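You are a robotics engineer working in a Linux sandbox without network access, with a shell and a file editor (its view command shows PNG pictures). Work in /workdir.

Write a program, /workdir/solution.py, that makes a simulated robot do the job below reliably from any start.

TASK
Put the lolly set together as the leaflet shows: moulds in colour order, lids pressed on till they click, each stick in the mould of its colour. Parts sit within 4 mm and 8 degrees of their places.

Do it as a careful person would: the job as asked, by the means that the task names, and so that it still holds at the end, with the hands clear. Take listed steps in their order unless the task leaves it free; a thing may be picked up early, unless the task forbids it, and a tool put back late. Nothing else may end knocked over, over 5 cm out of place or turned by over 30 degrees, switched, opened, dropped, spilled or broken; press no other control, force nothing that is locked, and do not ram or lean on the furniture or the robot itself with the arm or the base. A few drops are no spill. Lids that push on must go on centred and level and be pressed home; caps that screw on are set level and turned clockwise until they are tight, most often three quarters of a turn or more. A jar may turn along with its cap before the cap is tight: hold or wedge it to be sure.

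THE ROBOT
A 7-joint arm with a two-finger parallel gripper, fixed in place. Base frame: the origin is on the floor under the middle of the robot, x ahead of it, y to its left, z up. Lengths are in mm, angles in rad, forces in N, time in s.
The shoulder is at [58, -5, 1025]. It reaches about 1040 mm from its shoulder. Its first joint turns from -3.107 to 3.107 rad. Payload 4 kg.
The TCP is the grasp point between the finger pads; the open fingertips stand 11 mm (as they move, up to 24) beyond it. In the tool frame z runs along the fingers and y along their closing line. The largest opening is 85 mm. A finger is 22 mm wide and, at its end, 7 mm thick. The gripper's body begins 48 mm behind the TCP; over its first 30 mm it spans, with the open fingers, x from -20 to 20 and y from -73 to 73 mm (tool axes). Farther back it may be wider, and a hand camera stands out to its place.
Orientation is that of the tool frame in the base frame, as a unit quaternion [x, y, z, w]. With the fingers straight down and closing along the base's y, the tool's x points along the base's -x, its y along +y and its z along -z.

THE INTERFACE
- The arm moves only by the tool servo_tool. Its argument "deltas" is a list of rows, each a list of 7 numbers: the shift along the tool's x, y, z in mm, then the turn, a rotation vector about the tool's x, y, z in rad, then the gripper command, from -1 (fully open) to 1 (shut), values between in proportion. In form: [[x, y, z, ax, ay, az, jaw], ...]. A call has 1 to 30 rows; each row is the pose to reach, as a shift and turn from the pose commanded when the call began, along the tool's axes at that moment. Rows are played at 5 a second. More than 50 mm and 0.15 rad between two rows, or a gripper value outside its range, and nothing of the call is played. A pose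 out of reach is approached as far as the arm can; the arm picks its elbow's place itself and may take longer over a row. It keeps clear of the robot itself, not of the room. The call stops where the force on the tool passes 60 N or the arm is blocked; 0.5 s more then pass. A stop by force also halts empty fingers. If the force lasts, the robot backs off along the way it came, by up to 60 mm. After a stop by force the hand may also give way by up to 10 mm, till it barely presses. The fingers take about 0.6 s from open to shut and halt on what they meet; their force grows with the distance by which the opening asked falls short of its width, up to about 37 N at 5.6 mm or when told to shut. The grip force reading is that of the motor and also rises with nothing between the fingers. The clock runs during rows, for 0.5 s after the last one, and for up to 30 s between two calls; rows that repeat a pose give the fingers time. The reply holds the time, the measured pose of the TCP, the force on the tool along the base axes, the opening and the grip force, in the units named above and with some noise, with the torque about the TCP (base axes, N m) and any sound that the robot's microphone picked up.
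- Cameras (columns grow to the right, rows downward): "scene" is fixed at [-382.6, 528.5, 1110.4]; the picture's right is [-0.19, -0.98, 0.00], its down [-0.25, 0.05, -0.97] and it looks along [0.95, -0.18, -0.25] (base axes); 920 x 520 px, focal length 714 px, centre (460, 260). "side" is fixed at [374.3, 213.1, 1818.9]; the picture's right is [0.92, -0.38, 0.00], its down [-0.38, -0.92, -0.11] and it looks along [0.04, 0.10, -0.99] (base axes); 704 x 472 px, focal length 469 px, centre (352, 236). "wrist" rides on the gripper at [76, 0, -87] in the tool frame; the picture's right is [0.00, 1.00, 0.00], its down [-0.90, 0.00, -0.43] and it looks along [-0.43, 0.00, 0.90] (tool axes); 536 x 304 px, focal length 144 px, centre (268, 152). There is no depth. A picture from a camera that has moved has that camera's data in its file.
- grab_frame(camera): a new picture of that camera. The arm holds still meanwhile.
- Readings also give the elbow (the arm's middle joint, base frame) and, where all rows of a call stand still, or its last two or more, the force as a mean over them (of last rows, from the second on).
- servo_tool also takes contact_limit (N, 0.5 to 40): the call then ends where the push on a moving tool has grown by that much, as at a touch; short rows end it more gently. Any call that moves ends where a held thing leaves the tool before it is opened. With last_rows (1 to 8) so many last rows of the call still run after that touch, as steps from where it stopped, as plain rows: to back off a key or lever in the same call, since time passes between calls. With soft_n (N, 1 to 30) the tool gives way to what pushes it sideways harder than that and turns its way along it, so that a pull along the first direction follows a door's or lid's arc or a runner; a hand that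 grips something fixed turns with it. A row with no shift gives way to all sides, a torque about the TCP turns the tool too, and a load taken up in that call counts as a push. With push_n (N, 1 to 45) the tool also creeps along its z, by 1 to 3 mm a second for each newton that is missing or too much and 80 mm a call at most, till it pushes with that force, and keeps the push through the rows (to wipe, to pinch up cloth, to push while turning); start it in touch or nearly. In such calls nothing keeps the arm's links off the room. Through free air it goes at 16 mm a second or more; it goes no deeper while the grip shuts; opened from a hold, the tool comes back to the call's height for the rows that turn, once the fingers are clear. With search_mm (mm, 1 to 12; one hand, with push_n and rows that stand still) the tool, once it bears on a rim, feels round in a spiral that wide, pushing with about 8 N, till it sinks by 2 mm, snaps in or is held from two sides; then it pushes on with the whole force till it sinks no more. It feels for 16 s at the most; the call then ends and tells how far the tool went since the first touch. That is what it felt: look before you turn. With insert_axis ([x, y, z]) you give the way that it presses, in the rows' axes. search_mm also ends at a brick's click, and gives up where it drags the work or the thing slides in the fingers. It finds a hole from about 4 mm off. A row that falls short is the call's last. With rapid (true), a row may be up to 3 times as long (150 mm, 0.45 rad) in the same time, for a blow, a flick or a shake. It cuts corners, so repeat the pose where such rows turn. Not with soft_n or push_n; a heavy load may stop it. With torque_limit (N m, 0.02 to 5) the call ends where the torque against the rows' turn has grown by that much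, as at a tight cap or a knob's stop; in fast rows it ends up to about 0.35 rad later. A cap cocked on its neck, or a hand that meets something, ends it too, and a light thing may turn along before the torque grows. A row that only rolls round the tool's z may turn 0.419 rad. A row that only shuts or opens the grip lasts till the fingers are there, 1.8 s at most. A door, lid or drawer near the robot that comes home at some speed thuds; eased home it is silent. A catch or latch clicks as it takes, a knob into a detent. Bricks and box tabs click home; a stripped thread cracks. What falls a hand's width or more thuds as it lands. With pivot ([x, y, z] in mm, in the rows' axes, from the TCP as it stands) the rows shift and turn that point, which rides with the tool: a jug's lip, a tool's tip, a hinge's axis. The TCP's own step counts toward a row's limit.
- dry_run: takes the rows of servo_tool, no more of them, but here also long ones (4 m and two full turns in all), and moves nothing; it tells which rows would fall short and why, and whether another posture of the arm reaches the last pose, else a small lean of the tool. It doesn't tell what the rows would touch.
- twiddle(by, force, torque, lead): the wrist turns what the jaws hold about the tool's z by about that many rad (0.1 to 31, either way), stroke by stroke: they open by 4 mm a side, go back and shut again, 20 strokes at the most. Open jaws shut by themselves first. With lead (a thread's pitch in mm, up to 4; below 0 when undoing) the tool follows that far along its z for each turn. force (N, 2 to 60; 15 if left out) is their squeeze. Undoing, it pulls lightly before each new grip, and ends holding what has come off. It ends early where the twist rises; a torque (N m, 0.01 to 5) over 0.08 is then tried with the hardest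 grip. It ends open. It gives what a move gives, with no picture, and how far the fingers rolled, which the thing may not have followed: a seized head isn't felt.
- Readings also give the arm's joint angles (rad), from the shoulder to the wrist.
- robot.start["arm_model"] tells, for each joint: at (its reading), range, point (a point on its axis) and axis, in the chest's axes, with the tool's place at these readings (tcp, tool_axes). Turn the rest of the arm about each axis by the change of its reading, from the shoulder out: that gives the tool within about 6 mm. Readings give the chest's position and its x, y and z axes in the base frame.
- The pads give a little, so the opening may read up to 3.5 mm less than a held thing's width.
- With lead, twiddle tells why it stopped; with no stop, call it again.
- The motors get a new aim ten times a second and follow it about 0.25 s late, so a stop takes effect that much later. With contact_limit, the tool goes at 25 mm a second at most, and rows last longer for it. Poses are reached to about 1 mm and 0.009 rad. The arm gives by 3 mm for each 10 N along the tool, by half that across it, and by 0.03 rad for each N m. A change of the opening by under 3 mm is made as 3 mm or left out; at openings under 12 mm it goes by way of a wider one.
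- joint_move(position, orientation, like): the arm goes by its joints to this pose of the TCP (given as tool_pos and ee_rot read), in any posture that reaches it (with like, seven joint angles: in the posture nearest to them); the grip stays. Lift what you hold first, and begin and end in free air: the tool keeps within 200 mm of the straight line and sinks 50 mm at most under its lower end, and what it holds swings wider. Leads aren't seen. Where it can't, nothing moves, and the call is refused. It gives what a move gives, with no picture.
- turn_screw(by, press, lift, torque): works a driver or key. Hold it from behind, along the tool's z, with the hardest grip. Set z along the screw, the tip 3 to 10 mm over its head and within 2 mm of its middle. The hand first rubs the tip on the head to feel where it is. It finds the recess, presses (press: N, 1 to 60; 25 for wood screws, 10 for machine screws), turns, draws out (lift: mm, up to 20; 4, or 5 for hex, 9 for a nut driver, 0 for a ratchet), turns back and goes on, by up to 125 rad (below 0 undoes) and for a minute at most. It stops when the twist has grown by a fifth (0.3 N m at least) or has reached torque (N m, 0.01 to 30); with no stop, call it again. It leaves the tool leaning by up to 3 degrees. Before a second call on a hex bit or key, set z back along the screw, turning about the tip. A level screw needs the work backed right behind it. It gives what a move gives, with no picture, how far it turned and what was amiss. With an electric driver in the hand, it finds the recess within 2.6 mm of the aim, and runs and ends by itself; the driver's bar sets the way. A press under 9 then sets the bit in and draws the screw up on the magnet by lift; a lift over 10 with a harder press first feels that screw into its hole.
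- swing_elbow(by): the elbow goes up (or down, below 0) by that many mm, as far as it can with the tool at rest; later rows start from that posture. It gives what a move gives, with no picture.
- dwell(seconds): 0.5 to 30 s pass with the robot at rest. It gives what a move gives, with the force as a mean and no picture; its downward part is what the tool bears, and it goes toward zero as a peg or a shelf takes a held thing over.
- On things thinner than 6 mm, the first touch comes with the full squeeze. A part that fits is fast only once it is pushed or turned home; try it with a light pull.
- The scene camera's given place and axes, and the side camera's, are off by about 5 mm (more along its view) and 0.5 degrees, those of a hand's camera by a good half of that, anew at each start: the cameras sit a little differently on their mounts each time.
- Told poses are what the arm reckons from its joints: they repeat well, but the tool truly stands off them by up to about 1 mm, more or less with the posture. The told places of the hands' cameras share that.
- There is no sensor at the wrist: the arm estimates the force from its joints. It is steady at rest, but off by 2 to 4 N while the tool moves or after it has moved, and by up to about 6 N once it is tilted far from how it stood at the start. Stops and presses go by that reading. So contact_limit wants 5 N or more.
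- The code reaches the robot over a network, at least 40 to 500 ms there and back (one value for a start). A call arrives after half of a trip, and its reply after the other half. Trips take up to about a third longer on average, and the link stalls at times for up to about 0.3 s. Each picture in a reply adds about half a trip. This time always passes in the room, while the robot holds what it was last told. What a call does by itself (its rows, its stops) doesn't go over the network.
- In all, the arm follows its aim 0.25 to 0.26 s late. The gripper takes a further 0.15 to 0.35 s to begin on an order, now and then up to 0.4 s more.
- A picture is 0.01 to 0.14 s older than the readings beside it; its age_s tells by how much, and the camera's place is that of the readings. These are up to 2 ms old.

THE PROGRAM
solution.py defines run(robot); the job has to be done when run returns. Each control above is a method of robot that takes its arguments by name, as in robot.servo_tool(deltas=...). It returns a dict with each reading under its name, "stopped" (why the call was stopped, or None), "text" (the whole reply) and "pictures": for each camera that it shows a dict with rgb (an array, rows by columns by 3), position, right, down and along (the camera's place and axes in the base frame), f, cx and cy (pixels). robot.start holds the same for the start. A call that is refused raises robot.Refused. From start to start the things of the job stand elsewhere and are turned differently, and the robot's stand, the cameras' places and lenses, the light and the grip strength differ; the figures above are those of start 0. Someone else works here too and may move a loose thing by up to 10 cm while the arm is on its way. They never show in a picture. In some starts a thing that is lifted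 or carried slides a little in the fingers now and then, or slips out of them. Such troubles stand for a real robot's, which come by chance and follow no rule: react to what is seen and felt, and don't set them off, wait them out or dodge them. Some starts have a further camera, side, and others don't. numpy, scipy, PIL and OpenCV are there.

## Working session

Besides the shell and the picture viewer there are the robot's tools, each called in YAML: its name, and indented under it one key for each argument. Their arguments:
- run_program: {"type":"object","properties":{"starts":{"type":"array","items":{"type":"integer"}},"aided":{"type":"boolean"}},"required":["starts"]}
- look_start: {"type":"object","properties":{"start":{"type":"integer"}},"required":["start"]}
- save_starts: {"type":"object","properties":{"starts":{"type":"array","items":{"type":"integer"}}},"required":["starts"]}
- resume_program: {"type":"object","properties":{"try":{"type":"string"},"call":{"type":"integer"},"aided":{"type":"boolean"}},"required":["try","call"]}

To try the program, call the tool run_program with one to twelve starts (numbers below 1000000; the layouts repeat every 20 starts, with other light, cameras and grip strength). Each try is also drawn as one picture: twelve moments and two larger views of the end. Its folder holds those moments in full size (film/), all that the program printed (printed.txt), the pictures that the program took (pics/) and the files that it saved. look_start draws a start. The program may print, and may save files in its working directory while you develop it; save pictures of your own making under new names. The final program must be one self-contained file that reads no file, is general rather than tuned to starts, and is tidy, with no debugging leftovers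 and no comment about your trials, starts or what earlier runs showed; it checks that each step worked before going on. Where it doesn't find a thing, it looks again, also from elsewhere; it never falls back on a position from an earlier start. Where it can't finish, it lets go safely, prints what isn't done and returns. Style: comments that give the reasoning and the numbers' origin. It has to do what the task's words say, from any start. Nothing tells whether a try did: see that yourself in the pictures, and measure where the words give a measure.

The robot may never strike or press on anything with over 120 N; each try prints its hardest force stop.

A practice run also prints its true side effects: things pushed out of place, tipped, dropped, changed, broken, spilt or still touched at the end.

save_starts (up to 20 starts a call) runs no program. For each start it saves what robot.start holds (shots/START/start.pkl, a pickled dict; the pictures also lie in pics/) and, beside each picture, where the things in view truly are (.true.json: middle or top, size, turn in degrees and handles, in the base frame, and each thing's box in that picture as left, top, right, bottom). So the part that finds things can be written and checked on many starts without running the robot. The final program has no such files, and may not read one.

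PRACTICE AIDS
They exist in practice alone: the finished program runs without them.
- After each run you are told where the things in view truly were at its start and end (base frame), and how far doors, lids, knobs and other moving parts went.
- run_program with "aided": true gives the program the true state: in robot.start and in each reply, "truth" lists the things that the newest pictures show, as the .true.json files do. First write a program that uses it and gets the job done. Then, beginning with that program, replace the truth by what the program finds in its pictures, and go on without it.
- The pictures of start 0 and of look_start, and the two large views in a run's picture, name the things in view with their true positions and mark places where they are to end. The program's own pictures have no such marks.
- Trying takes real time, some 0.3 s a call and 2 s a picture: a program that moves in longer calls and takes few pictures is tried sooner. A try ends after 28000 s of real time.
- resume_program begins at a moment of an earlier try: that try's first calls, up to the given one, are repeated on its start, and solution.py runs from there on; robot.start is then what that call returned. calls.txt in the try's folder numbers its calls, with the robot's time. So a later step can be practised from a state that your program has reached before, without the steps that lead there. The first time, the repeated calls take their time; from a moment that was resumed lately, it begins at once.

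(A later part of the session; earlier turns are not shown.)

```bash
cd /workdir; cat src/f_scene.py
```

```text
# ----------------------------------------------------------------------------
# What stands where
# ----------------------------------------------------------------------------

def facing(place, like):
    """Things that look alike both ways round are taken the way that is nearer to `like`."""
    return place if place[:3, 0] @ like[:3, 0] > 0 else place @ HALF_TURN


class Scene:
    """Everything on the table, as the hand camera has seen it."""

    def __init__(self, robot, arm):
        self.robot, self.arm, self.kin = robot, arm, arm.kin
        picture = robot.start["pictures"]["wrist"]
        self.gain = white_balance(picture["rgb"])
        self.told = inverse(arm.at) @ camera_pose(picture)
        self.mount = self.told
        self.rack = Thing("rack", RACK)
        self.moulds = [Thing(f"{colour} mould", MOULD, k) for k, colour in enumerate(COLOURS)]
        self.sticks = [Thing(f"{colour} stick", STICK, k) for k, colour in enumerate(COLOURS)]
        self.lids = [Thing("lid", LID) for _ in COLOURS]
        self.fixtures, self.slots = [], []
        self.table = self.rim = None  # the table's height, and the lines of its edges
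        self.bearing = self.area = None  # the way to its middle, and the corners of what is searched
        self.held, self.in_hand = None, None  # the part in the hand, and its pose in the tool frame
        self.as_taken, self.swing = None, 0.0  # that pose before any picture, and how far its tilt may be off
        self.slipped, self.slip_spot = None, None  # the last part that fell, and where the hand was then
        self.ghosts = []  # where a lid seemed to be, but a close look showed none

    def parts(self):
        return self.moulds + self.sticks + self.lids

    def things(self, *skip):
        """All that has a known place, but for what the hand holds."""
        return [thing for thing in self.fixtures + [self.rack] + self.parts()
                if thing.pose is not None and thing is not self.held and thing not in skip]

    def seat(self, shape, index):
        """Where a part of that shape belongs at that hole."""
        return self.rack.pose @ shift(PITCH * (index - 2), 0, KINDS[shape].seat)

    def seated(self, shape, index):
        """The part of that shape which is home at that hole, or None."""
        return next((part for part in self.parts() if part.shape is shape and part.hole == index), None)

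    def leaning(self, most):
        """The clicked lids that are farther than that from their places, as their moulds lean."""
        return [lid for lid in self.lids if lid.clicked and lid.hole is not None
                and norm((lid.pose - self.seat(LID, lid.hole))[:2, 3]) > most]

    def load(self):
        return [Solid(carry(self.in_hand, s.corners)) for s in self.held.shape.solids] if self.held else []

    def forget(self, part):
        """A loose part is then searched for; a seated one is checked in its hole."""
        if part.hole is None:
            part.pose = None

    def move_rack(self, place):
        for part in self.parts():
            if part.hole is not None:
                part.pose = place @ inverse(self.rack.pose) @ part.pose
        self.rack.pose = place

    def look(self):
        reply = self.robot.grab_frame(camera="wrist")
        self.arm.listen(reply)
        picture = reply["pictures"]["wrist"]
        # The picture's axes have more digits than the arm's quaternion.
        tool = pose(camera_pose(picture)[:3, :3] @ self.told[:3, :3].T, self.arm.at[:3, 3])
        return View(picture, self.gain, tool, self.arm.width, self.mount, self.load())

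    def look_from(self, tool):
        self.arm.fly_high(tool, max(self.arm.aim[2, 3], tool[2, 3]))
        return self.look()

    # --- the first look round

    def find_table(self):
        """Turns toward the middle of the wood, then gets its height from three pictures."""
        top = max(self.arm.at[2, 3], self.kin.shoulder[2] + 65)
        self.arm.unfold(top)
        self.bearing = self.kin.bearing(self.arm.at[:3, 3])
        for attempt in range(10):
            view = self.look_from(self.kin.stance(self.kin.around(self.bearing, 450, top), 0.3))
            # Other furniture is wooden too, but farther off than the table's own patches lie apart.
            wood = ndimage.binary_opening(view.framed[1:-1, 1:-1] == WOOD)
            wood &= largest_patch(ndimage.binary_dilation(wood, iterations=20))
            wood = view.on_plane(np.argwhere(wood)[:, ::-1], top - 350)
            wood = wood[norm(wood[:, :2] - self.kin.shoulder[:2], axis=1) < 850]
            if len(wood) < 1500:  # no table this way; go on round, within the first joint's range
                self.bearing = wrap(self.bearing + 1.1) * 0.9
                continue
            off = np.percentile(wrap(self.kin.bearing(wood) - self.bearing), (2, 98)).mean()
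            self.bearing += off
            if abs(off) < 0.1 + 0.03 * attempt:
                break
        else:
            raise Trouble("no table in sight")
        sides = [self.look_from(self.kin.stance(self.kin.around(self.bearing + side, 450, top), 0.3))
                 for side in (0.4, -0.4)]
        # The mats, 8 mm thick, pull the estimate up by about half of that.
        self.table = table_height([sides[0], view, sides[1]], self.kin, self.bearing, top) - 5
        self.area = self.kin.around(*np.meshgrid(self.bearing + np.linspace(-1.15, 1.15, 9), (300, 960)),
                                    np.zeros((2, 9))).reshape(3, -1).T

    def tour(self, skew=0.0):
        """Pictures from an inner and an outer arc, high enough to carry a part over all others.
        Far to the left the upper arm would come close to the mast, sooner on the inner arc.
        A held part may slip, so it is kept well over the table."""
        stops = [(min(self.bearing + skew + side, 1.2), 420, 0.2) for side in (-0.75, 0, 0.75)]
        stops += [(min(self.bearing + skew + side, 1.5), 630, 0.42) for side in (0.7, 0.35, 0, -0.35, -0.7)]
        height = self.table + (280 if self.held else 245)
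        tools = [self.kin.stance(self.kin.around(bearing, radius, height), lean) for bearing, radius, lean in stops]
        return [self.look_from(tool) for tool in tools if not self.held or self.off_table(tool[:3, 3]) < -60]

    def circle(self, point):
        """Pictures all round a point. The hand leans differently in each, which is what
        tells how far along the fingers the camera sits."""
        bearing, views = self.kin.bearing(point), []
        radius = np.clip(norm(point[:2] - self.kin.shoulder[:2]), 380, 650)
        spot = self.kin.around(bearing, radius, self.table + (280 if self.held else 200))
        for heading, roll in ((-2.0, 0.4), (-0.7, -0.4), (0.7, 0.4), (2.0, -0.4)):
            level = hand_pose(spot, bearing + np.pi + heading)
            for lean in (roll, -roll, 0):
                tool = level @ shift(-15, 0, 70) @ turn(lean, 0, 0) @ shift(0, 0, -70)
                if self.kin.reaches(tool):
                    views.append(self.look_from(tool))
                    break
        return views

    def fit_rack(self, views, start, reaches, mount_spread=1e-3):
        """Fits the rack's place and, as far as asked, how the camera sits on the hand.
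        That is off by some 3 mm and 0.005 rad from what is told."""
        def place(x, view):
            return view.eye @ inverse(nudge(x[4:])) @ view.back @ start @ flat_pose(*x[:4])

        spread = np.r_[4, 4, 4, 0.03, np.array([3, 3, 4, 0.006, 0.006, 0.006]) * mount_spread]
        seated = [part for part in self.parts() if part.hole is not None]
        carried = [(start @ inverse(self.rack.pose) @ part.pose, part.shape.solids) for part in seated]
        fit = Fit(RACK, GREY, views, place, spread, carried, reaches)
        fit.pose = start @ flat_pose(*fit.x[:4])
        return fit

    def search_rack(self, views):
        guesses = Plan(views, self.area).outline(RACK, self.table + 33, 4, 35)
        return max((self.fit_rack(nearest_views(views, guess, 5), guess, (5, 4, 3, 2), 0.5) for _, guess in guesses),
                   key=lambda fit: fit.support)

    def calibrate(self, views):
        for reaches in ((5, 4, 3, 2), (2, 1.5, 1.2), (1.2, 1.2)):
            fit = self.fit_rack(views, self.rack.pose, reaches, 1.0)
            self.rack.pose, self.mount = fit.pose, self.mount @ nudge(fit.x[4:])
            for view in views:
                view.set_mount(self.mount)
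        self.table = self.rack.pose[2, 3] - 33
        return fit.support

    def badge_side(self, views):
        """Above 0 if the dark badge, 60 x 8 mm on the base plate, is on the rack's -y side."""
        votes, rack = [], bodies([self.rack])
        for side in (-1, 1):
            on, beside = (carry(self.rack.pose, box(xs, side * np.array([33.5, 35, 36.5]), [-24.5]))
                          for xs in (np.linspace(-24, 24, 12), np.r_[-60:-37:2, 38:61:2]))
            votes.append(middling([view.shade(beside, rack, 0.8) - view.shade(on, rack, 0.8) for view in views]))
        return votes[0] - votes[1]

    def find_fixtures(self, plan):
        wood = plan.wood(self.table + 4)
        score, place = find_leaflet(plan, wood, self.table, self.bearing)
        self.fixtures = [Thing("leaflet", LEAFLET, place=place)] * bool(score > 0.65)
        for thing in self.fixtures:
            wood[thing.distance(plan.level(self.table + 0.5)) < 1] = 0
        for score, place in plan.patch(-wood, MAT.solids[0], 16, np.arange(0, np.pi, 0.035), self.table, 2, 230):
            if score > 0.9:
                fit = fit_pose(MAT, GREY, nearest_views(plan.views, place, 6), place, (4, 0.01, 1e-4, 0.03))
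                self.fixtures.append(Thing("mat", MAT, place=fit.pose))
        self.fixtures += [Thing("holder", HOLDER, place=place)
                          for score, place in plan.outline(HOLDER, self.table) if score > 0.45]
        self.find_rim(plan, wood > 0.5)

    def find_rim(self, plan, wood):
        """The table's outline: the wood that hangs together, also by way of the mats on it.
        Its right end, about square to the long edge that faces the robot, stands against a wall."""
        gap = self.floor_gap(plan.level(self.table + 7))
        top = largest_patch(wood | (gap < 6.9)) & (wood | (gap < 0))
        outline = cv2.approxPolyDP(cv2.convexHull(plan.xy[top].astype(np.float32)), 5, True)[:, 0]
        hull = ConvexHull(outline)
        self.rim = hull.equations
        lengths = norm(np.diff(outline[hull.simplices], axis=1)[:, 0], axis=1)
        front = self.rim[np.argmax(lengths * (self.rim @ [*self.kin.shoulder[:2], 1]))]
        ends = lengths * (self.rim[:, :2] @ (-front[1], front[0]) > 0.98)
        if ends.max() > 100:
            self.kin.wall = np.insert(self.rim[np.argmax(ends)], 2, 0)

    def off_table(self, points):
        """How far beyond the table's edge, below 0 on it."""
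        return (points[..., :2] @ self.rim[:, :2].T + self.rim[:, 2]).max(-1)

    def floor_gap(self, points):
        """How far above the table or a mat."""
        mats = [thing.distance(points) for thing in self.fixtures if thing.shape is MAT]
        return np.min([points[..., 2] - self.table, *mats], axis=0)

    def settled(self, part, place):
        """A fit that is within 5 degrees of upright is taken to stand flat. Of a lying stick
        the pictures tell roll and height only roughly: it rests on a side of its handle."""
        if tilt_of(place) < 0.09:
            return flat_pose(*place[:3, 3], yaw_of(place))
        if part.shape is STICK and abs(place[2, 2]) < 0.3:
            roll = np.arctan2(place[2, 1], place[2, 0])
            flat = place @ turn(0, 0, wrap(4 * roll) / 4)
            gap = self.floor_gap(carry(flat, STICK.solids[0].corners)).min()
            if abs(gap) < 5:
                return raised(flat, -gap)
        return place

    def allowed(self, points):
        """Where a part can be: on the table, and not in the leaflet with its coloured drawings."""
        result = self.off_table(points) < 45
        for thing in self.fixtures:
            if thing.shape is LEAFLET:
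                result &= thing.distance(points) > 8
        return result

    def over_block(self, points):
        return np.min([norm(points[..., :2] - slot[:2, 3], axis=-1) for slot in self.slots], axis=0) < 45

    def over_rack(self, points):
        return RACK.hull.distance(carry(inverse(self.rack.pose), points) * [1, 1, 0]) < 8

    def find_block(self):
        """The block lies along the row of upright sticks, which stand 47 mm apart in it."""
        spots = np.array([stick.pose[:3, 3] for stick in self.things() if stick.shape is STICK
                          and tilt_of(stick.pose) < 0.2 and not self.over_rack(stick.pose[:3, 3])])
        former = [thing.pose for thing in self.fixtures if thing.shape is BLOCK]
        best = 2
        for a in spots:
            for b in spots:
                for index in range(5) if norm(b - a) > 40 else ():
                    block = flat_pose(*a[:2], self.table, np.arctan2(*(b - a)[1::-1])) @ shift(47 * (2 - index), 0, 0)
                    slots = [block @ shift(47 * k, 0, 60.5) for k in range(-2, 3)]
                    filled = sum(np.exp(-(norm(spots - slot[:3, 3], axis=1).min() / 6) ** 2) for slot in slots)
                    # With sticks missing at an end the row is ambiguous: the block has then not moved far.
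                    filled -= sum(norm((block - place)[:2, 3]) for place in former) / 500
                    if filled > best:
                        best, found = filled, (block, slots)
        if best > 2:
            self.fixtures = [thing for thing in self.fixtures if thing.shape is not BLOCK]
            self.fixtures.append(Thing("block", BLOCK, place=found[0]))
            self.slots = found[1]

    def first_survey(self):
        self.find_table()
        for skew in (0, 0.16, 0.08):  # not farther to the right, since the wall is not known yet
            views = self.tour(skew)
            self.rack.pose = self.search_rack(views).pose
            views += self.circle(self.rack.pose[:3, 3])
            support, badge = self.calibrate(views), self.badge_side(views)
            if support > 0.5 and abs(badge) > 0.2:
                break
        else:
            raise Trouble("the rack or its badge can't be made out")
        if badge < 0:
            self.rack.pose = self.rack.pose @ HALF_TURN
        self.find_fixtures(Plan(views, self.area))
        self.find_parts(views)
        self.find_block()
        self.find_parts(views)
        self.look_closer([part for part in self.parts() if part.pose is not None and tilt_of(part.pose) > 0.6], views)

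    # --- finding the parts, at first and whenever one has moved

    def fit_near(self, thing, views, guess, spread=(2, 1.5, 0.03, 0.05), reaches=(3, 2, 1.5)):
        return fit_pose(thing.shape, thing.label, nearest_views(views, guess) or views[-1:], guess, spread,
                        bodies(self.things(thing)), reaches)

    def confirm(self, part, views, guess, least=0.38):
        """The part's fit near the guess, if it is there. Edges of the wrong colour give a
        support of 0.2 at the most; a lid has no colour to go by."""
        fit = self.fit_near(part, views, guess)
        LOG('confirm', part.name, len(views), fit)
        return fit if fit.seen > 20 and fit.support > (0.5 if part.shape is LID else least) else None

    def gone(self, thing, views):
        """True only if the pictures show its place well, and without it."""
        fit = self.fit_near(thing, views, thing.pose, reaches=(2, 1.5))
        LOG('gone', thing.name, len(views), fit)
        return fit.seen > (80 if thing is self.rack else 30) and fit.support < 0.15

    def check(self, view, trusted=()):
        """Someone else works here too: all that the picture shows nearby must still be in place."""
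        for thing in self.things(*self.fixtures, *trusted):
            if thing.hole is None and thing.distance(view.eye[:3, 3]) < 300 and self.gone(thing, [view]):
                raise Trouble(f"the {thing.name} has been moved")

    def fit_lid(self, views, place, others):
        """Tries it flat and askew on a mat's edge; failing that, leaning and on edge."""
        screens, near = bodies(others), nearest_views(views, place)
        askew = [place @ turn(0.3 * np.cos(a), 0.3 * np.sin(a), 0) for a in np.arange(6) * np.pi / 3]
        fit = best_fit(LID, GREY, views, [raised(place, 4), raised(place, -4)] + askew, screens)
        if fit.support < 0.55:
            steep = [raised(place, up) @ turn(*way, 0) for up in (0, 8)
                     for way in ((0, 1.57), (0, 0.8), (0, -0.8), (0.7, 0), (-0.7, 0))]
            fit = max(fit, best_fit(LID, GREY, views, steep, screens), key=lambda f: f.support)
        turned = right_side_up(fit.pose, views, screens)
        if turned is not fit.pose:
            fit = fit_pose(LID, GREY, near, turned, (2, 1, 0.03, 0.05), screens, (2, 1.5))
        if place[2, 3] < self.table + 22 and (fit.support < 0.65 or tilt_of(fit.pose) > 0.6):
            # The thin rim of an upturned lid shows its tilt badly; most likely it lies flat.
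            height = self.table + 6.8 + 8 * (self.floor_gap(np.r_[place[:2, 3], self.table + 4]) < 0)
            flat = fit_pose(LID, GREY, near, at_height(place, height) @ UPTURN, (5, 0.7, 0.01, 0.15), screens)
            if flat.support > fit.support - 0.1 and right_side_up(flat.pose, views, screens) is flat.pose:
                fit = flat
        # It has to rest on something, and a few edges are easily met by chance.
        skin = carry(fit.pose, LID.skin)
        borne = min(self.floor_gap(skin).min(), *(thing.distance(skin).min() for thing in others)) < 5
        fit.merit = fit.support * fit.seen / (fit.seen + 40) if borne and not intrudes(LID, fit.pose, others) else 0
        return fit

    def find_lids(self, views, lids, hints):
        """Searches the table first. A lid that has slipped may also lie on the block, on
        the rack's plate or on the moulds. The heights are those of its middle there."""
        others, found = self.things(), []
        plan = Plan(views, self.area, [thing for thing in others if thing.shape is not LEAFLET])
        levels = [(11, self.allowed)]
        if self.slipped:
            levels += [(73, self.over_rack), (109, self.over_rack)] + [(49, self.over_block)] * bool(self.slots)
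        tried = list(self.ghosts)
        for height, allowed in levels:
            for place in hints + lid_spots(plan, self.table + height, allowed):
                middle = place[:3, 3]
                if (sum(fit.merit > 0.45 for fit in found) > len(lids)
                        or any(norm(middle - spot) < 12 for spot in tried)
                        or any(thing.distance(middle + 7 * UP) < 4 for thing in others if thing.shape is not MAT)):
                    continue
                fit = self.fit_lid(views, place, others)
                tried += [middle, fit.pose[:3, 3]] if fit.merit > 0.45 else [middle]
                LOG('lid?', middle, '->', fit.pose[:3, 3], round(np.degrees(tilt_of(fit.pose))), round(fit.merit, 2), fit)
                if fit.merit > (0.3 if height < 20 else 0.42):  # the rack has many edges that fit by chance
                    found.append(fit)
            if sum(fit.merit > 0.45 for fit in found) >= len(lids):
                break
        for lid in lids:
            best = max(found, key=lambda fit: fit.merit, default=None)
            lid.pose = best and self.settled(lid, best.pose)
            found = [fit for fit in found if norm((fit.pose - best.pose)[:3, 3]) > 18]

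    def find_parts(self, views, hints=()):
        """Returns the parts that had to be searched for and were found."""
        loose = [part for part in self.parts() if part.hole is None and part is not self.held]
        faint = {}  # fits at the known places, in case a search finds no better one
        for part in loose:
            guesses = [part.pose] if part.pose is not None else []
            if part.shape is STICK:  # it may stand in a slot of the block or of a lid
                slots = self.slots + [lid.pose for lid in self.lids if lid.hole is not None]
                guesses = [slot for slot in slots if not guesses or norm((slot - guesses[0])[:3, 3]) < 25] + guesses
            fits = [fit for fit in (self.confirm(part, views, guess, 0.24) for guess in guesses) if fit]
            faint[part] = fits[:1]
            part.pose = next((self.settled(part, fit.pose) for fit in fits if fit.support > 0.38), None)
        lost = [part for part in loose if part.pose is None]
        lids, coloured = ([part for part in lost if (part.shape is LID) == which] for which in (True, False))
        space = ColourSpace(Plan(views, self.area), self.table, self.allowed) if coloured else None
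        for part in coloured:
            fit = max(faint[part] + space.find(part, self.things()), key=lambda f: f.support, default=None)
            part.pose = self.settled(part, fit.pose) if fit and fit.support > 0.22 else None
        if lids:
            self.find_lids(views, lids, list(hints))
        return [part for part in lost if part.pose is not None]

    def look_closer(self, parts, views):
        """From afar, a part that lies or leans is easily taken the wrong way round."""
        hints = [part.pose for part in parts[:3] if part.shape is LID]
        for part in parts[:3]:
            views = views + self.circle(part.pose[:3, 3])
            part.pose = None
        if parts:
            self.find_parts(views, hints)

    def move_stack(self, top, place):
        """Moves a seated mould or lid there, and with it all else that is at its hole."""
        change, spot = place @ inverse(top.pose), top.pose[:3, 3]
        for part in self.things(self.rack, *self.fixtures):
            if part.hole == top.hole or (part.shape is STICK and norm(part.pose[:3, 3] - spot) < 8):
                part.pose = change @ part.pose

    def check_hole(self, index, views):
        """What was put there may be gone. Or it may lean: a mould that is knocked tips
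        about the rack's top plate, its foot slides, and it stays so. Under a lid that has
        dropped on it, there is no telling."""
        top = self.seated(LID, index) or self.seated(MOULD, index)
        if not top or any(thing.shape is LID and thing.hole is None
                          and thing.distance(self.seat(LID, index)[:3, 3]) < 15 for thing in self.things()):
            return
        hole, upright = self.rack.pose @ shift(PITCH * (index - 2), 0, 32), self.seat(top.shape, index)
        fit = self.fit_near(top, views, top.pose)
        for lean in product(np.arange(-2, 3) / 10, np.arange(-3, 4) / 10) if fit.support < 0.55 else ():
            guess = facing(hole @ turn(*lean, 0) @ inverse(hole) @ upright, top.pose)
            fit = max(fit, self.fit_near(top, views, guess, (3, 1.5, 0.08, 0.06), (4, 3, 2, 1.5)),
                      key=lambda f: f.support - 0.1 * tilt_of(f.pose))
        LOG('lean', top.name, index, (fit.pose - upright)[:3, 3], round(tilt_of(fit.pose), 2), fit)
        if fit.seen > 30 and fit.support > 0.45 and norm((fit.pose - top.pose)[:3, 3]) + 30 * tilt_of(fit.pose) > 2.5:
            self.move_stack(top, fit.pose)
        for part in filter(None, (self.seated(shape, index) for shape in (STICK, LID, MOULD))):
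            if not self.gone(part, views) and (part.shape is not MOULD or top is not part or tilt_of(part.pose) < 0.09):
                break  # what bears a part that is in place is there too, though little of it may show
            part.hole = None

    def survey(self, skew):
        """Looks round again, after something has moved or dropped."""
        views = self.tour(skew)
        fit = self.fit_rack(nearest_views(views, self.rack.pose, 5), self.rack.pose, (3, 2, 1.5))
        LOG('survey rack', '', len(views), fit)
        if fit.support < 0.35:
            fit = max(fit, self.search_rack(views), key=lambda f: f.support)
        self.move_rack(facing(fit.pose, self.rack.pose))
        found = self.find_parts(views)
        if self.slipped is not None and self.slipped.pose is None:  # something tall may hide it
            views += self.circle(self.slip_spot)
            found += self.find_parts(views)
        holes = [part.hole for part in self.parts()]
        for index in range(5):
            self.check_hole(index, views)
        if holes != [part.hole for part in self.parts()]:
            found += self.find_parts(views)
        self.look_closer([part for part in self.things() if part in found
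                          and (part.shape is LID or tilt_of(part.pose) > 0.1)], views)
        self.find_block()

    def fit_in_hand(self, view, doubtful=False):
        """Updates how the held part sits between the pads; tells whether it has slid.
        The pads fix three of its freedoms. One picture tells the other three apart only
        poorly, so a freer explanation has to be clearly the better one."""
        bare, part = copy(view), self.held
        bare.hand = view.fingers
        down = -view.tool[2, :3] * [1, 0, 1]

        def attempt(start, play, swing, sink, reaches=(5, 4, 3, 2, 1.5, 1.2)):
            def place(x, _=None):
                return shift(*down * x[6] + [0, 0, 10]) @ nudge(x) @ shift(0, 0, -10) @ start

            fit = Fit(part.shape, part.label, [bare], lambda x, v: v.tool @ place(x),
                      (play, 0.3, play, 0.008, swing, 0.012, sink), (), reaches)
            fit.pose = place(fit.x)
            return fit

        def better(old, new, margin):
            LOG('hand', part.name, old, '|', new)
            wins = new.support > max(old.support + margin, 0.4) and new.support * new.seen >= old.support * old.seen
            return new if wins else old

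        best = steady = better(*(attempt(start, 0.5, self.swing, 0.3, (2.5, 1.5, 1.2))
                                 for start in (self.as_taken, self.in_hand)), 0.04)
        for depth in (0, 10, 20):
            if not depth or best.support < 0.45:
                best = better(best, attempt(shift(*down * depth) @ steady.pose, 0.5, self.swing, 5), 0.07)
        # A stick shows little but its thin blade, which looks much the same at any swing.
        if part.shape is not STICK or doubtful or best.support < 0.15:
            margin = 0.2 if part.shape is STICK else 0.07
            best = better(best, attempt(self.in_hand, 5, 0.2, 0.3), margin)
            if best.support < 0.4:
                for x, z, swing in product((0, -6, 6), (0, 7, 14), (0, -0.25, 0.25, -0.5, 0.5)):
                    start = shift(x, 0, z + 10) @ turn(0, swing, 0) @ shift(0, 0, -10) @ self.in_hand
                    best = better(best, attempt(start, 5, 0.2, 0.3, (5, 3, 2, 1.2)), margin)
        if best.support < 0.25:
            return False
        change, self.in_hand = inverse(self.in_hand) @ best.pose, best.pose
        return norm(change[:3, 3]) > 3 or norm(rotvec(change)) > 0.06
```

```bash
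cd /workdir; cat src/e_find.py src/b_shapes.py
```

```text
# ----------------------------------------------------------------------------
# Finding things from several pictures, with no idea yet of where they are
# ----------------------------------------------------------------------------

class Thing:
    def __init__(self, name, shape, label=GREY, place=None):
        self.name, self.shape, self.label, self.pose = name, shape, label, place
        self.hole = None  # the hole of the rack, once the part is home there
        self.clicked = False

    def distance(self, points):
        return self.shape.distance(carry(inverse(self.pose), points))

    def corners(self):
        return carry(self.pose, self.shape.corners)


def first(pair):
    return pair[0]


def middling(values):
    """The median of those that are known, else 0."""
    known = [value for value in values if np.isfinite(value)]
    return np.median(known) if known else 0.0


def largest_patch(mask):
    patches = ndimage.label(mask)[0]
    return mask & (patches == np.bincount(patches.ravel(), mask.ravel()).argmax())


def bodies(things):
    return [(thing.pose, thing.shape.solids) for thing in things]


def intrudes(shape, place, others):
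    """Whether a thing at that place would be inside another, so that the find is false.
    Rack, holder and block have holes for their own kind of part. A find's height is the
    least sure thing about it, and gets 2 mm of grace."""
    points = carry(raised(place, 2), shape.skin)
    for other in others:
        if other.shape is shape and norm((other.pose - place)[:3, 3]) < 8:
            return True
        if shape is LID and other.shape is RACK:
            gaps = RACK.hull.distance(carry(inverse(other.pose), points))
        elif shape is LID and other.shape is MOULD:  # its top 6 mm go into a lid
            gaps = np.maximum(other.distance(points), carry(inverse(other.pose), points)[:, 2] - 37)
        elif other.shape in (MOULD, STICK) or shape is LID:
            gaps = other.distance(points)
        else:
            continue
        if (gaps < -2.5).mean() > 0.08:
            return True
    return False


def table_height(views, kin, bearing, top):
    """The level plane on which the pictures agree best about what is wood."""
    turns, radii = np.meshgrid(bearing + np.linspace(-0.9, 0.9, 120), np.linspace(300, 900, 80))
    scores = {}
    for z in np.arange(top - 600, top - 120, 4.0):
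        labels = [v.labels(kin.around(turns, radii, z + 0 * radii).transpose(1, 2, 0)) for v in views]
        pairs = [((a == WOOD) & (b != HAND), (b == WOOD) & (a != HAND)) for a, b in zip(labels, labels[1:])]
        scores[z] = sum((a & b).sum() for a, b in pairs) / (sum((a | b).sum() for a, b in pairs) + 100)
    return max(scores, key=scores.get)


class Plan:
    """The table as seen from straight above, pieced together from the pictures.
    Where one of the `screens` stands in a picture's way, that picture does not count."""

    STEP = 2.5

    def __init__(self, views, area, screens=()):
        self.views = views
        self.screens = [carry(thing.pose, solid.corners) for thing in screens for solid in thing.shape.solids]
        spans = [np.arange(area[:, k].min(), area[:, k].max(), self.STEP) for k in (0, 1)]
        self.xy = np.stack(np.meshgrid(*spans, indexing="ij"), -1)

    def level(self, z):
        return np.dstack([self.xy, np.full(self.xy.shape[:2], z)])

    def blend(self, z, feature):
        """The mean of feature(view, points) at that height; nearer pictures count more."""
        points, total, weights = self.level(z), 0, 0
        screens = [np.maximum(corners, [-np.inf, -np.inf, z])
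                   for corners in self.screens if corners[:, 2].max() > z + 5]
        for view in self.views:
            seen = (view.labels(points) != HAND) & (sample(view.cover(screens), view.pixels(points)) == 0)
            weight = seen * (300 / norm(points - view.eye[:3, 3], axis=2)) ** 3
            total, weights = total + weight * feature(view, points), weights + weight
        return total / (weights + 1e-4)

    def wood(self, z):
        """From 1 on bare wood to -1 off it; 0 where no picture shows the place."""
        return self.blend(z, lambda view, points: 2.0 * (view.labels(points) == WOOD) - 1)

    def edges(self, z):
        """Edges as complex numbers at twice their normal's angle, so that dark-to-light
        and light-to-dark add up (the rack is shiny) while grain and clutter cancel."""
        def feature(view, points):
            along_x, along_y = np.gradient(sample(view.tones, view.pixels(points)), axis=(0, 1))
            slope = along_x + 1j * along_y
            return (slope ** 2).sum(2) / ((abs(slope) ** 2).sum(2) + 6.0 ** 2)
        return ndimage.gaussian_filter(self.blend(z, feature), 0.8)

    def matches(self, image, points, weights, yaws, z, count=1, apart=20.0, spin=0):
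        """The best (score, pose) of a pattern of weighted points, turned and shifted."""
        size = [fft.next_fast_len(n + int(abs(points).max() * 1.5 / self.STEP)) for n in image.shape]
        spectrum = fft.fft2(image.astype(np.complex64), size)
        best, best_yaw = np.full(image.shape, -np.inf), np.zeros(image.shape)
        for yaw in yaws:
            cells = np.round(points[:, :2] @ turn(0, 0, yaw)[:2, :2].T / self.STEP).astype(int)
            kernel = np.zeros(size, np.complex64)
            np.add.at(kernel, tuple(cells.T), weights * np.exp(1j * spin * yaw))
            score = fft.ifft2(spectrum * fft.fft2(kernel).conj()).real[:image.shape[0], :image.shape[1]]
            best_yaw[score > best] = yaw
            best = np.maximum(best, score)
        found = []
        for _ in range(count):
            cell = np.unravel_index(best.argmax(), best.shape)
            found.append((best[cell], flat_pose(*self.xy[cell], z, best_yaw[cell])))
            best[norm(self.xy - self.xy[cell], axis=2) < apart] = -np.inf
        return found

    def outline(self, shape, z, count=1, apart=20.0, within=1.0):
        """Places where the edges of the shape's top show, its origin being at height z."""
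        top = shape.points[:, 2].max()
        upper = shape.points[:, 2] > top - 0.1
        weights = -(shape.along[upper] @ [1, 1j, 0]) ** 2 / upper.sum()
        return self.matches(self.edges(z + top) * within, shape.points[upper], weights,
                            np.arange(0, np.pi, 0.045 if shape.radius > 50 else 0.1), z, count, apart, spin=2)

    def patch(self, image, solid, rim, yaws, z, count=1, apart=20.0):
        """Places where the image is higher under the solid than on a rim around it."""
        span = np.arange(-solid.radius - rim, solid.radius + rim, self.STEP / 2)
        points = np.stack(np.meshgrid(span, span, [0.0]), -1).reshape(-1, 3) + solid.middle
        gap = solid.distance(points)
        inner, outer = (gap < 0) & (gap > -4 * rim), (gap > 1) & (gap < rim)
        keep = inner | outer
        weights = inner / inner.sum() - outer / outer.sum()
        return self.matches(image, points[keep], weights[keep], yaws, z, count, apart)


def nearest_views(views, place, count=4):
    """The closest pictures that have this place in frame."""
    showing = [v for v in views if v.labels(place[:3, 3]) != HAND]
    return sorted(showing, key=lambda v: norm(v.eye[:3, 3] - place[:3, 3]))[:count]


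def best_fit(shape, label, views, guesses, others):
    """Fits each guess with all six freedoms, and polishes the one that meets most edges."""
    near = nearest_views(views, guesses[0])
    fits = [fit_pose(shape, label, near, guess, (6, 5, 0.12, 0.15), others, (4, 3, 2)) for guess in guesses]
    best = max(fits, key=lambda fit: fit.support)
    return fit_pose(shape, label, near, best.pose, (3, 3, 0.06, 0.06), others, (2, 1.5, 1.2))


def find_leaflet(plan, wood, table, toward):
    """Its lower edge is the one straight line of that length with wood before it and
    beside it, and none behind it. It faces the robot, give or take 0.8 rad."""
    x, y = (a.ravel() for a in np.meshgrid(np.arange(-232, 233, 2.0), np.arange(-21, 44, 2.0)))
    sheet, front = (abs(x) < 210) & (y > 0), (abs(x) < 210) & (y < 0)
    sides = (abs(x) > 212) & (y < 20)
    weights = 0.35 * front / front.sum() + 0.2 * sides / sides.sum() - 0.45 * sheet / sheet.sum()
    return plan.matches(wood, np.c_[x, y], weights, toward - np.pi / 2 + np.arange(-0.8, 0.8, 0.025), table)[0]


def lid_spots(plan, height, allowed):
    """Places where a lid may be, if its middle would be at about that height when it lies flat.
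    Right way up or on edge it is whiter than its surroundings; upside down it is grey, and
    only its outline tells."""
    within = allowed(plan.level(height + 7))

    def patches(solid, count):
        top = height - 7 + np.ptp(solid.corners[:, 2])
        white = plan.blend(top, lambda view, points: sample(view.whiteness, view.pixels(points)))
        within[white <= 1] = False  # no picture shows that place
        white = np.where(within, white - middling(white[within][::7]), 0)
        matches = plan.patch(white, solid, 7, np.arange(0, np.pi, 0.13), height, count, 24.0)
        return [place for score, place in matches if score > 0.1]

    flat = patches(LID.solids[0], 16)
    outlines = sorted((match for up in (-4, 4) for match in plan.outline(LID, height + up, 6, 24.0, within)),
                      key=first, reverse=True)
    on_edge = patches(Solid(carry(turn(0, np.pi / 2, 0), LID.corners)), 5)
    return flat[:6] + [place for score, place in outlines[:8] if score > 0.25] + on_edge + flat[6:]


def right_side_up(place, views, others):
    """A lid's outline is the same both ways up. Its closed side is evenly bright; on its
    hollow side the rim and the middle stand out from the shaded band between them."""
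    votes = []
    for view, side in product(nearest_views(views, place), (1, -1)):
        sight = carry(inverse(place), view.eye[:3, 3])
        if side * sight[2] > 0.35 * norm(sight):
            rings = [carry(place, ring(14.65 - inset, 26.63 - inset, 0, side * 6.8)) for inset in (2, 4.5, 10)]
            rim, band, middle = (view.shade(np.linspace(a, np.roll(a, 1, 0), 12).reshape(-1, 3), others, 0.3)
                                 for a in rings)
            # Grain and sharpening make up to 7 per cent; from close by the hollow makes over 20.
            limit = np.interp(norm(sight), (170, 260), (0.15, 0.07))
            votes.append(side * (abs(rim - band) + abs(middle - band) - limit))
    LOG('side', place[:3, 3], np.array(votes) * 100)
    return place @ UPTURN if middling(votes) > 0 else place


class Silhouette:
    """The blots of one colour that lie on some points, to judge poses by."""

    def __init__(self, views, label, points, radius, others):
        self.windows = []
        middle = points.mean(0)
        for view in views:
            uv = np.round(view.pixels(points)[view.labels(points) == label]).astype(int)
            if not len(uv):
                continue
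            frame = view.pixels(middle + box(*[both(radius)] * 3))
            low, high = (np.clip(corner, 0, view.size).astype(int) for corner in (frame.min(0), frame.max(0) + 1))
            window = np.s_[low[1]:high[1], low[0]:high[0]]
            labels = view.framed[1:-1, 1:-1]
            blots = ndimage.label(labels == label)[0]
            blot = np.isin(blots[window], blots[uv[:, 1], uv[:, 0]])
            # The hand hides the part; the rack or a part of another colour does so half of the time.
            screen = (labels[window] < GREY).astype(np.uint8)
            for other in others:
                if other.shape is RACK:
                    outline = view.pixels(other.corners()) - low
                    cv2.fillConvexPoly(screen, cv2.convexHull(outline.astype(np.int32)), 1)
            counted = np.select([labels[window] == HAND, (screen > 0) & ~blot], [0, 0.4], 1)
            if blot.any():
                self.windows.append((view, low, blot, blot.sum(), counted))

    def overlap(self, shape, place):
        """Intersection over union, as a mean over the pictures."""
        total = 0.0
        for view, corner, blot, area, counted in self.windows:
            drawn, local = np.zeros(blot.shape, np.uint8), view.back @ place
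            for solid in shape.solids:
                outline = (view.project(carry(local, solid.corners)) - corner) * 8
                cv2.fillConvexPoly(drawn, cv2.convexHull(outline.astype(np.int32)), 1, shift=3)
            common = np.count_nonzero(drawn & blot)
            total += common / (counted[drawn > 0].sum() + area - common)
        return total / max(len(self.windows), 2)


class ColourSpace:
    """For each small cell above the table, how many pictures show it in each colour."""

    def __init__(self, plan, table, allowed):
        self.views, self.table = plan.views, table
        self.points = np.stack([plan.level(z)[::2, ::2] for z in table + np.arange(3, 170, 5)], 2)
        self.hits = np.zeros((len(COLOURS), *self.points.shape[:3]), np.uint8)
        self.misses = np.zeros(self.points.shape[:3], np.uint8)
        for view in plan.views:
            labels = view.labels(self.points)
            self.misses += (labels == GREY) | (labels == WOOD)
            self.hits += labels == np.arange(len(COLOURS))[:, None, None, None]
        self.allowed = allowed(self.points)

    def find(self, part, others):
        """A list with the best fit of the mould or stick, or an empty one."""
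        hits = self.hits[part.label]
        clusters = ndimage.label((hits >= 2) & (hits > 2 * self.misses) & self.allowed)[0]
        fits = []
        for index in np.argsort(-np.bincount(clusters.ravel(), hits.ravel())[1:])[:4]:
            cloud = self.points[clusters == index + 1]
            for other in others:
                if other.label == part.label:
                    cloud = cloud[other.distance(cloud) > 12]
            guesses = self.guesses(part, cloud, others) if len(cloud) >= 12 else []
            top = max(map(first, guesses), default=0)
            if top > 0.45:
                close = [place for score, place in guesses if score > top - 0.1]
                fit = best_fit(part.shape, part.label, self.views, close, bodies(others))
                if not intrudes(part.shape, fit.pose, others):
                    fits.append((top + fit.support, fit))
        return [fit for _, fit in sorted(fits, key=first)[-1:]]

    def guesses(self, part, cloud, others):
        """Tries the part standing, upside down, lying and aslant, in many turns each.
        Each round moves the guesses in finer steps and drops the worse half."""
        shape, middle = part.shape, cloud.mean(0)
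        blots = Silhouette(nearest_views(self.views, shift(*middle), 5), part.label, cloud, 70, others)
        longest = np.linalg.svd(cloud - middle, full_matrices=False)[2][0]
        slant = turn(0, 0, np.arctan2(longest[1], longest[0])) @ turn(0, np.arccos(longest[2]), 0)

        def scored(place):
            # Things don't sink into the table, and seldom rest on more than a mat.
            gap = carry(place, shape.corners)[:, 2].min() - self.table
            return blots.overlap(shape, place) - 0.06 * (gap > 16) - 0.03 * max(-gap - 4, 0), place

        pool = []
        for angle in np.arange(12) * np.pi / 12:
            spin = turn(0, 0, angle)
            lying = [spin @ spin @ turn(*axis * np.pi / 2) for axis in np.eye(3)[:2]]
            for way in [spin, UPTURN @ spin, slant @ spin, slant @ UPTURN @ spin] + lying:
                place = shift(*middle) @ way @ shift(*-shape.solids[0].middle)
                rest = raised(place, self.table + 4 - carry(place, shape.corners)[:, 2].min())
                pool.append(max(scored(place), scored(rest), key=first))
        for step, keep in ((8, 40), (4, 18), (2, 8)):
            pool = sorted(pool, key=first, reverse=True)[:keep]
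            if pool[0][0] < 0.5 - step / 25:  # the wrong size altogether
                return []
            for move in np.vstack([np.eye(4), -np.eye(4)] * 2) * [step, step, step, step / 40]:
                swing = shift(*middle) @ flat_pose(*move) @ shift(*-middle)
                pool = [max(guess, scored(swing @ guess[1]), key=first) for guess in pool]
        return pool


# ----------------------------------------------------------------------------
# Shapes. Sizes are measured from close pictures of the set and of the hand.
# A part's origin is its middle, x is its thin way, y its wide way, z up.
# ----------------------------------------------------------------------------

def box(x, y, z):
    """Corners of the box with these three (low, high) ranges."""
    return np.array([(a, b, c) for a in x for b in y for c in z], float)


def both(half):
    return (-half, half)


def ring(half_x, half_y, radius, z):
    """A level rectangle with rounded corners."""
    points = []
    for k, (sx, sy) in enumerate(((1, 1), (-1, 1), (-1, -1), (1, -1))):
        for angle in np.pi / 2 * (k + np.array([0, 0.5, 1] if radius else [0])):
            points.append((sx * (half_x - radius) + radius * np.cos(angle),
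                           sy * (half_y - radius) + radius * np.sin(angle), z))
    return np.array(points)


class Solid:
    """A convex body: its corners, face planes, and edges with both faces' normals."""

    def __init__(self, *corners):
        self.corners = np.vstack(corners)
        hull = ConvexHull(self.corners)
        self.planes = np.unique(hull.equations.round(4), axis=0)
        self.middle = self.corners.mean(0)
        self.radius = norm(self.corners - self.middle, axis=1).max()
        self.low, self.high = self.corners.min(0), self.corners.max(0)
        self.triangles = self.corners[hull.simplices]
        self.edges = []
        for face, neighbours in enumerate(hull.neighbors):
            for opposite, other in enumerate(neighbours):
                one, two = hull.equations[face, :3], hull.equations[other, :3]
                if other > face and one @ two < 0.999:
                    self.edges.append((*np.delete(self.triangles[face], opposite, 0), one, two))

    def distance(self, points):
        """Signed distance; a little short beyond edges, which errs on the safe side."""
        return (points @ self.planes[:, :3].T + self.planes[:, 3]).max(-1)

    def hides(self, eye, points):
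        """Whether the sight line from the eye to each point runs through the body."""
        gap = self.planes[:, :3] @ eye + self.planes[:, 3] + 0.15  # its own edges stay in sight
        rate = (points - eye) @ self.planes[:, :3].T
        meet = -gap / np.where(abs(rate) < 1e-9, 1e-9, rate)
        enter = np.where(rate < 0, meet, 0).max(1)
        return enter < np.minimum(np.where(rate >= 0, meet, 1).min(1), 1)

    def skin(self, spacing):
        """Points spread over the surface, corners and edges first."""
        points = [self.corners]
        for a, b, _, _ in self.edges:
            points.append(np.linspace(a, b, int(norm(b - a) / spacing) + 2))
        for a, b, c in self.triangles:
            n = int(max(norm(b - a), norm(c - a)) / spacing) + 2
            points.append([a + (b - a) * i / n + (c - a) * j / n for i in range(n) for j in range(n - i)])
        points = np.vstack(points)
        keep = np.unique(np.round(points / spacing), axis=0, return_index=True)[1]
        return np.vstack([self.corners, points[keep]])


def corners_of(solids):
    return np.vstack([solid.corners for solid in solids])


class Shape:
    """Convex bodies, and points along their edges for matching with pictures.
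    Marks are closed outlines (points, normal) on a face whose inside looks dark."""

    def __init__(self, solids, marks=(), spacing=3.0, creases=True):
        self.solids = solids
        self.corners = corners_of(solids)
        self.radius = norm(self.corners, axis=1).max()
        self.hull = Solid(self.corners)
        self.skin = np.vstack([s.skin(min(1.4 * spacing, 15)) for s in solids])
        lines = [(a, b, one, two, s.middle, creases and one @ two < 0.3, False)
                 for s in solids for a, b, one, two in s.edges]
        for outline, normal in marks:
            lines += [(a, b, normal, normal, outline.mean(0), True, True)
                      for a, b in zip(outline, np.roll(outline, 1, 0))]
        rows = []
        for a, b, *rest in lines:
            count = int(round(norm(b - a) / spacing))
            rows += [(a + (b - a) * (k + 0.5) / count, (b - a) / norm(b - a), *rest) for k in range(count)]
        (self.points, self.along, self.face1, self.face2, self.inside,
         self.crease, self.mark) = (np.array(column) for column in zip(*rows))

    def distance(self, points):
        return np.min([s.distance(points) for s in self.solids], axis=0)


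def stick_shape():
    handle = Solid(*[ring(5.6 - inset, 9.6 - inset, 3 - 0.6 * inset, z)
                     for inset, z in ((1.5, 52.5), (0, 49.5), (0, 10.5), (1.5, 7.5))])
    blade = Solid(box(both(1.4), both(5), (-48.5, 7.5)), box(both(1.4), both(2), (-52.5, 7.5)))
    return Shape([handle, blade], spacing=2.5, creases=False)


def rack_shape():
    plates = [box(both(135), both(34), (31.4, 33)), box(both(135), both(39.5), (-33, -24.5))]
    plates += [box((side * 135, side * 133.4), both(34), (-24.5, 31.4)) for side in (-1, 1)]
    holes = [(ring(11.6, 23.7, 0, 33) + [PITCH * k, 0, 0], UP) for k in range(-2, 3)]
    return Shape([Solid(plate) for plate in plates], holes, spacing=6.0)


PITCH = 52.0
RACK = rack_shape()
MOULD = Shape([Solid(ring(11.8, 23.8, 4, 45), ring(8, 20, 4, -45))],
              [(ring(9.7, 21.7, 1.9, 45), UP)], creases=False)
LID = Shape([Solid(box(both(14.65), both(26.63), both(6.8)))], [(ring(1.9, 6.1, 0, 6.8), UP)], spacing=2.5)
STICK = stick_shape()

# Fixed things, with their origin on the table top. The leaflet's is the middle of
# its lower edge; it is an A3 sheet that leans back by 30 degrees, toward its y.
MAT = Shape([Solid(box(both(154), both(124), (0, 8)))], spacing=8.0)
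HOLDER = Shape([Solid(box(both(117.5), both(29.5), (0, 20)))],
               [(ring(9.5, 21.5, 0, 20) + [47 * k, 0, 0], UP) for k in range(-2, 3)], spacing=6.0)
BLOCK = Shape([Solid(box(both(118), both(12.5), (0, 38)))], spacing=8.0)
LEAFLET = Shape([Solid(box(both(212), (0, 400), (0, 1)), box(both(212), (150, 400), (1, 262)))], spacing=30.0)


def fingertip(width):
    """How far the fingertips stand beyond the TCP: they swing on 57 mm links."""
    return 23.9 - 0.94 * (57.15 - np.sqrt(57.15 ** 2 - (width / 2 - 5) ** 2))


@lru_cache(maxsize=None)
def hand_solids(width):
    """The hand in the tool frame. The first two bodies are the pads."""
    half, tip = width / 2, fingertip(width)
    side = [
        np.vstack([box(both(11), (half, half + 7.5), (tip - 38, tip - 3)),
                   box(both(8), (half, half + 7.5), (tip - 3, tip))]),
        box(both(8), (half + 7, half + 14.5), (tip - 45, tip - 6)),
        np.vstack([box(both(15), (half + 1, half + 15), (tip - 39, tip - 50)),
                   box(both(15), (half + 20, half + 35), (tip - 47, tip - 55)),
                   box(both(19.5), (8, 63 + 0.3 * half), (-62, -100)),
                   box(both(19.5), (half - 2, half + 10), (tip - 52, tip - 60))])]
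    bodies = [corners * [1, s, 1] for corners in side for s in (1, -1)]
    bodies += [np.vstack([box(both(19), both(23), (-48, -50)), box(both(22), both(45), (-82, -100))]),
               np.vstack([ring(30, 42, 25, -92), ring(41, 41, 40, -100), ring(48, 48, 47, -340)]),
               box((-55, -20), both(20), (-128, -80)),     # a housing opposite the camera
               box((20, 104), both(19), (-132, -80)),      # the hand camera on its bracket
               box((20, 88), both(48), (-195, -148))]      # the arm's own camera housing
    return [Solid(corners) for corners in bodies]


HAND_OUTLINE = corners_of(hand_solids(85))[ConvexHull(corners_of(hand_solids(85))).vertices]
```

```bash
cd /workdir; cat t_drop.py; cat t_res.py; cat t_state.py | head -40; ls runs | tail -12; tail -5 drop4.txt
```

```text
"""t_drop.py a b: random drops (seeds a..b), planning only"""
import sys,time,numpy as np
from t_plan import S,scene,play
def setup(seed):
    rng=np.random.default_rng(seed); J=scene(seed%20); sc=J.scene; S.LOG=lambda *a:None
    k=int(rng.integers(0,15)); n=0
    while True:
        m=J.next_step()
        if isinstance(m,S.Push): m.part.pose=S.shift(*m.stroke)@m.part.pose; continue
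        home=m.target.index in J.open_holes(m.part)
        if n>=k: break
        m.part.pose=m.target.pose.copy()
        if home: m.part.hole=m.target.index; n+=1
    p=m.part; a,b=p.pose[:3,3].copy(),m.target.pose[:3,3]
    ways={S.MOULD:[(0,1.53,0)]*5+[(1.53,0,0)]*2+[(0,np.pi,0)],S.LID:[(0,0,0)]*3+[(0,np.pi,0)]*4+[(0,np.pi/2,0)],S.STICK:[(0,np.pi/2,0)]*5+[(np.pi/2,0,0)]}[p.shape]
    w=ways[rng.integers(len(ways))]
    while True:
        xy=a+(b-a)*rng.uniform(0,.9)+rng.normal(0,45,3); P=S.flat_pose(*xy[:2],sc.table+60,rng.uniform(0,6.3))@S.turn(*w)
        for _ in range(4): P=S.raised(P,-sc.floor_gap(S.carry(P,p.shape.skin)).min())
        pts=S.carry(P,p.shape.skin)
        if sc.off_table(P[:3,3])>-15 or S.RACK.hull.distance(S.carry(S.inverse(sc.rack.pose),pts)).min()<0: continue
        if min(t.distance(pts).min() for t in sc.things(p) if t.shape is not S.MAT)>0.5: break
    p.pose=P; near=min((t.distance(pts).min(),t.name) for t in sc.things(p) if t.shape is not S.MAT)
    return J,p,f'{seed} L{seed%20} {p.name} t{np.degrees(S.tilt_of(P)):.0f} r{S.norm(P[:2,3]-sc.kin.shoulder[:2]):.0f} {near[1]} {near[0]:.0f}:'
def one(seed):
    J,p,s=setup(seed); return s+play(J,40)
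if __name__=='__main__':
    from multiprocessing import Pool
    a=[int(x) for x in sys.argv[1:]]
    for o in Pool(2).imap(one,range(*a) if len(a)==2 else a[1:] if a[0]<0 else a): print(o,flush=True)
"""resume(S,run,dump,call,slipped): Job with the new code, in the dumped state; its looks come from the log from that call on"""
import pickle,numpy as np
def resume(S,run,dump,call,slipped=None):
    L=pickle.load(open(f'runs/{run}/log.pkl','rb')); d=pickle.load(open(f'dumps/st_{run}_{dump}.pkl','rb'))
    class R: start=L[0][2]
    J=S.Job(R); sc=J.scene
    for k in 'mount table rim bearing area slots'.split(): setattr(sc,k,d[k])
    for t,(p,h,c) in zip([sc.rack]+sc.parts(),d['things']): t.pose,t.hole,t.clicked=p,h,c
    sc.fixtures=[S.Thing(n,getattr(S,n.upper()),place=p) for n,p in d['fixtures']]; sc.kin.wall=d.get('wall',sc.kin.wall)
    i=[call]
    def look_from(tool):
        while L[i[0]][0]!='grab_frame':
            J.arm.take(L[i[0]][2]); i[0]+=1
        R.grab_frame=lambda camera,k=i[0]:L[k][2]; i[0]+=1
        return sc.look()
    sc.look_from=look_from; J.L=L
    return J
def show(S,J):
    for p in J.scene.parts():
        if p.hole is None: print('  ',p.name,None if p.pose is None else (p.pose[:3,3].round(1),round(np.degrees(S.tilt_of(p.pose))),p.pose[2,:3].round(2)))
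"""t_state.py RUN:STOP: replays a try with its own solution, saves the scene at each next_step -> dumps/st_RUN_call.pkl ; state(S,name) rebuilds"""
import sys,pickle,numpy as np
from t_ab import load,Rep,Done
def one(a):
    run,stop=(a.split(':')+['1000000'])[:2]
    S,L=load(run); R=Rep(L,int(stop)); S.print=lambda *a:None; stress=hasattr(S,'_ns'); ns=S._ns if stress else S.Job.next_step; out=[]
    def dump(self):
        sc=self.scene; P=sc.parts()
        d=dict(run=run,things=[(t.pose,t.hole,t.clicked) for t in [sc.rack]+P],fixtures=[(t.name,t.pose) for t in sc.fixtures],failed=[(P.index(p),t) for p,t in self.planner.failed],
               start={k:v for k,v in L[0][2].items() if k not in('pictures','truth')},**{k:getattr(sc,k) for k in 'mount table rim bearing area slots'.split()},wall=sc.kin.wall)
        pickle.dump(d,open(f'dumps/st_{run}_{R.i}.pkl','wb')); out.append(R.i)
    outer=S.Job.next_step
    def f(self): dump(self); return outer(self)
    S.Job.next_step=f
    if stress:
        p=np.array(R.start['tool_pos']); key=min(S.MODES,key=lambda q:S.norm(p-q)); s=S._s; s.mode=S.MODES[key]; s.done=set(); s.rng=np.random.default_rng(int(sum(key))+S.SEED)
        s.drops={int(s.rng.integers(0,5)),int(s.rng.integers(5,8)),int(s.rng.integers(8,10)),int(s.rng.integers(10,15))}
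    try: S._run(R)
    except Done: pass
    return run,out
def state(S,name):
    d=pickle.load(open(f'dumps/st_{name}.pkl','rb'))
    class R: start={**pickle.load(open('shots/0/start.pkl','rb')),**d['start']}
    J=S.Job(R); sc=J.scene
    for k in 'mount table rim bearing area slots'.split(): setattr(sc,k,d[k])
    for t,(p,h,c) in zip([sc.rack]+sc.parts(),d['things']): t.pose,t.hole,t.clicked=p,h,c
    sc.fixtures=[S.Thing(n,getattr(S,n.upper()),place=p) for n,p in d['fixtures']]
    if 'wall' in d: sc.kin.wall=d['wall']
    return J
if __name__=='__main__':
    from multiprocessing import Pool
    for o in Pool(2).imap(one,sys.argv[1:]): print(o,flush=True)
029_start423
029_start6545
029_start726
029_start827
030_start120
030_start1231
030_start1332
030_start1433
030_start1736
030_start322
030_start524
030_start928
175 L15 orange stick t90 r677 block 24:. [S1y0>0 to None t90 s0.6 g8] [S1y45>45 to None t0 s2.1 g8]... left 0 worst 16s
176 L16 green mould t180 r422 holder 1: [M3y0>0 to None t180 s0.5 g8] [M3y51>41 to None t88 s1.1 g8] [M3y43>45 to None t0 s3.8 g8]............ left 0 worst 49s
177 L17 red stick t90 r532 block 18:.. [S0y16>16 to None t90 s-0.1 g7] [S0y45>45 to None t0 s2.4 g8]... left 0 worst 14s
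178 L18 lid t180 r638 block 29: Lx11>9(s3.9 g8 a232) [Ly15>15 to None t180 s-1.5 g8] [Ly45>45 to None t90 s0.2 g8] [Ly45>45 to None t0 s2.9 g8]...... left 0 worst 38s
179 L19 blue stick t90 r770 block 42: [S4x45>45 to None t0 s2.5 g8]. left 0 worst 1s
```

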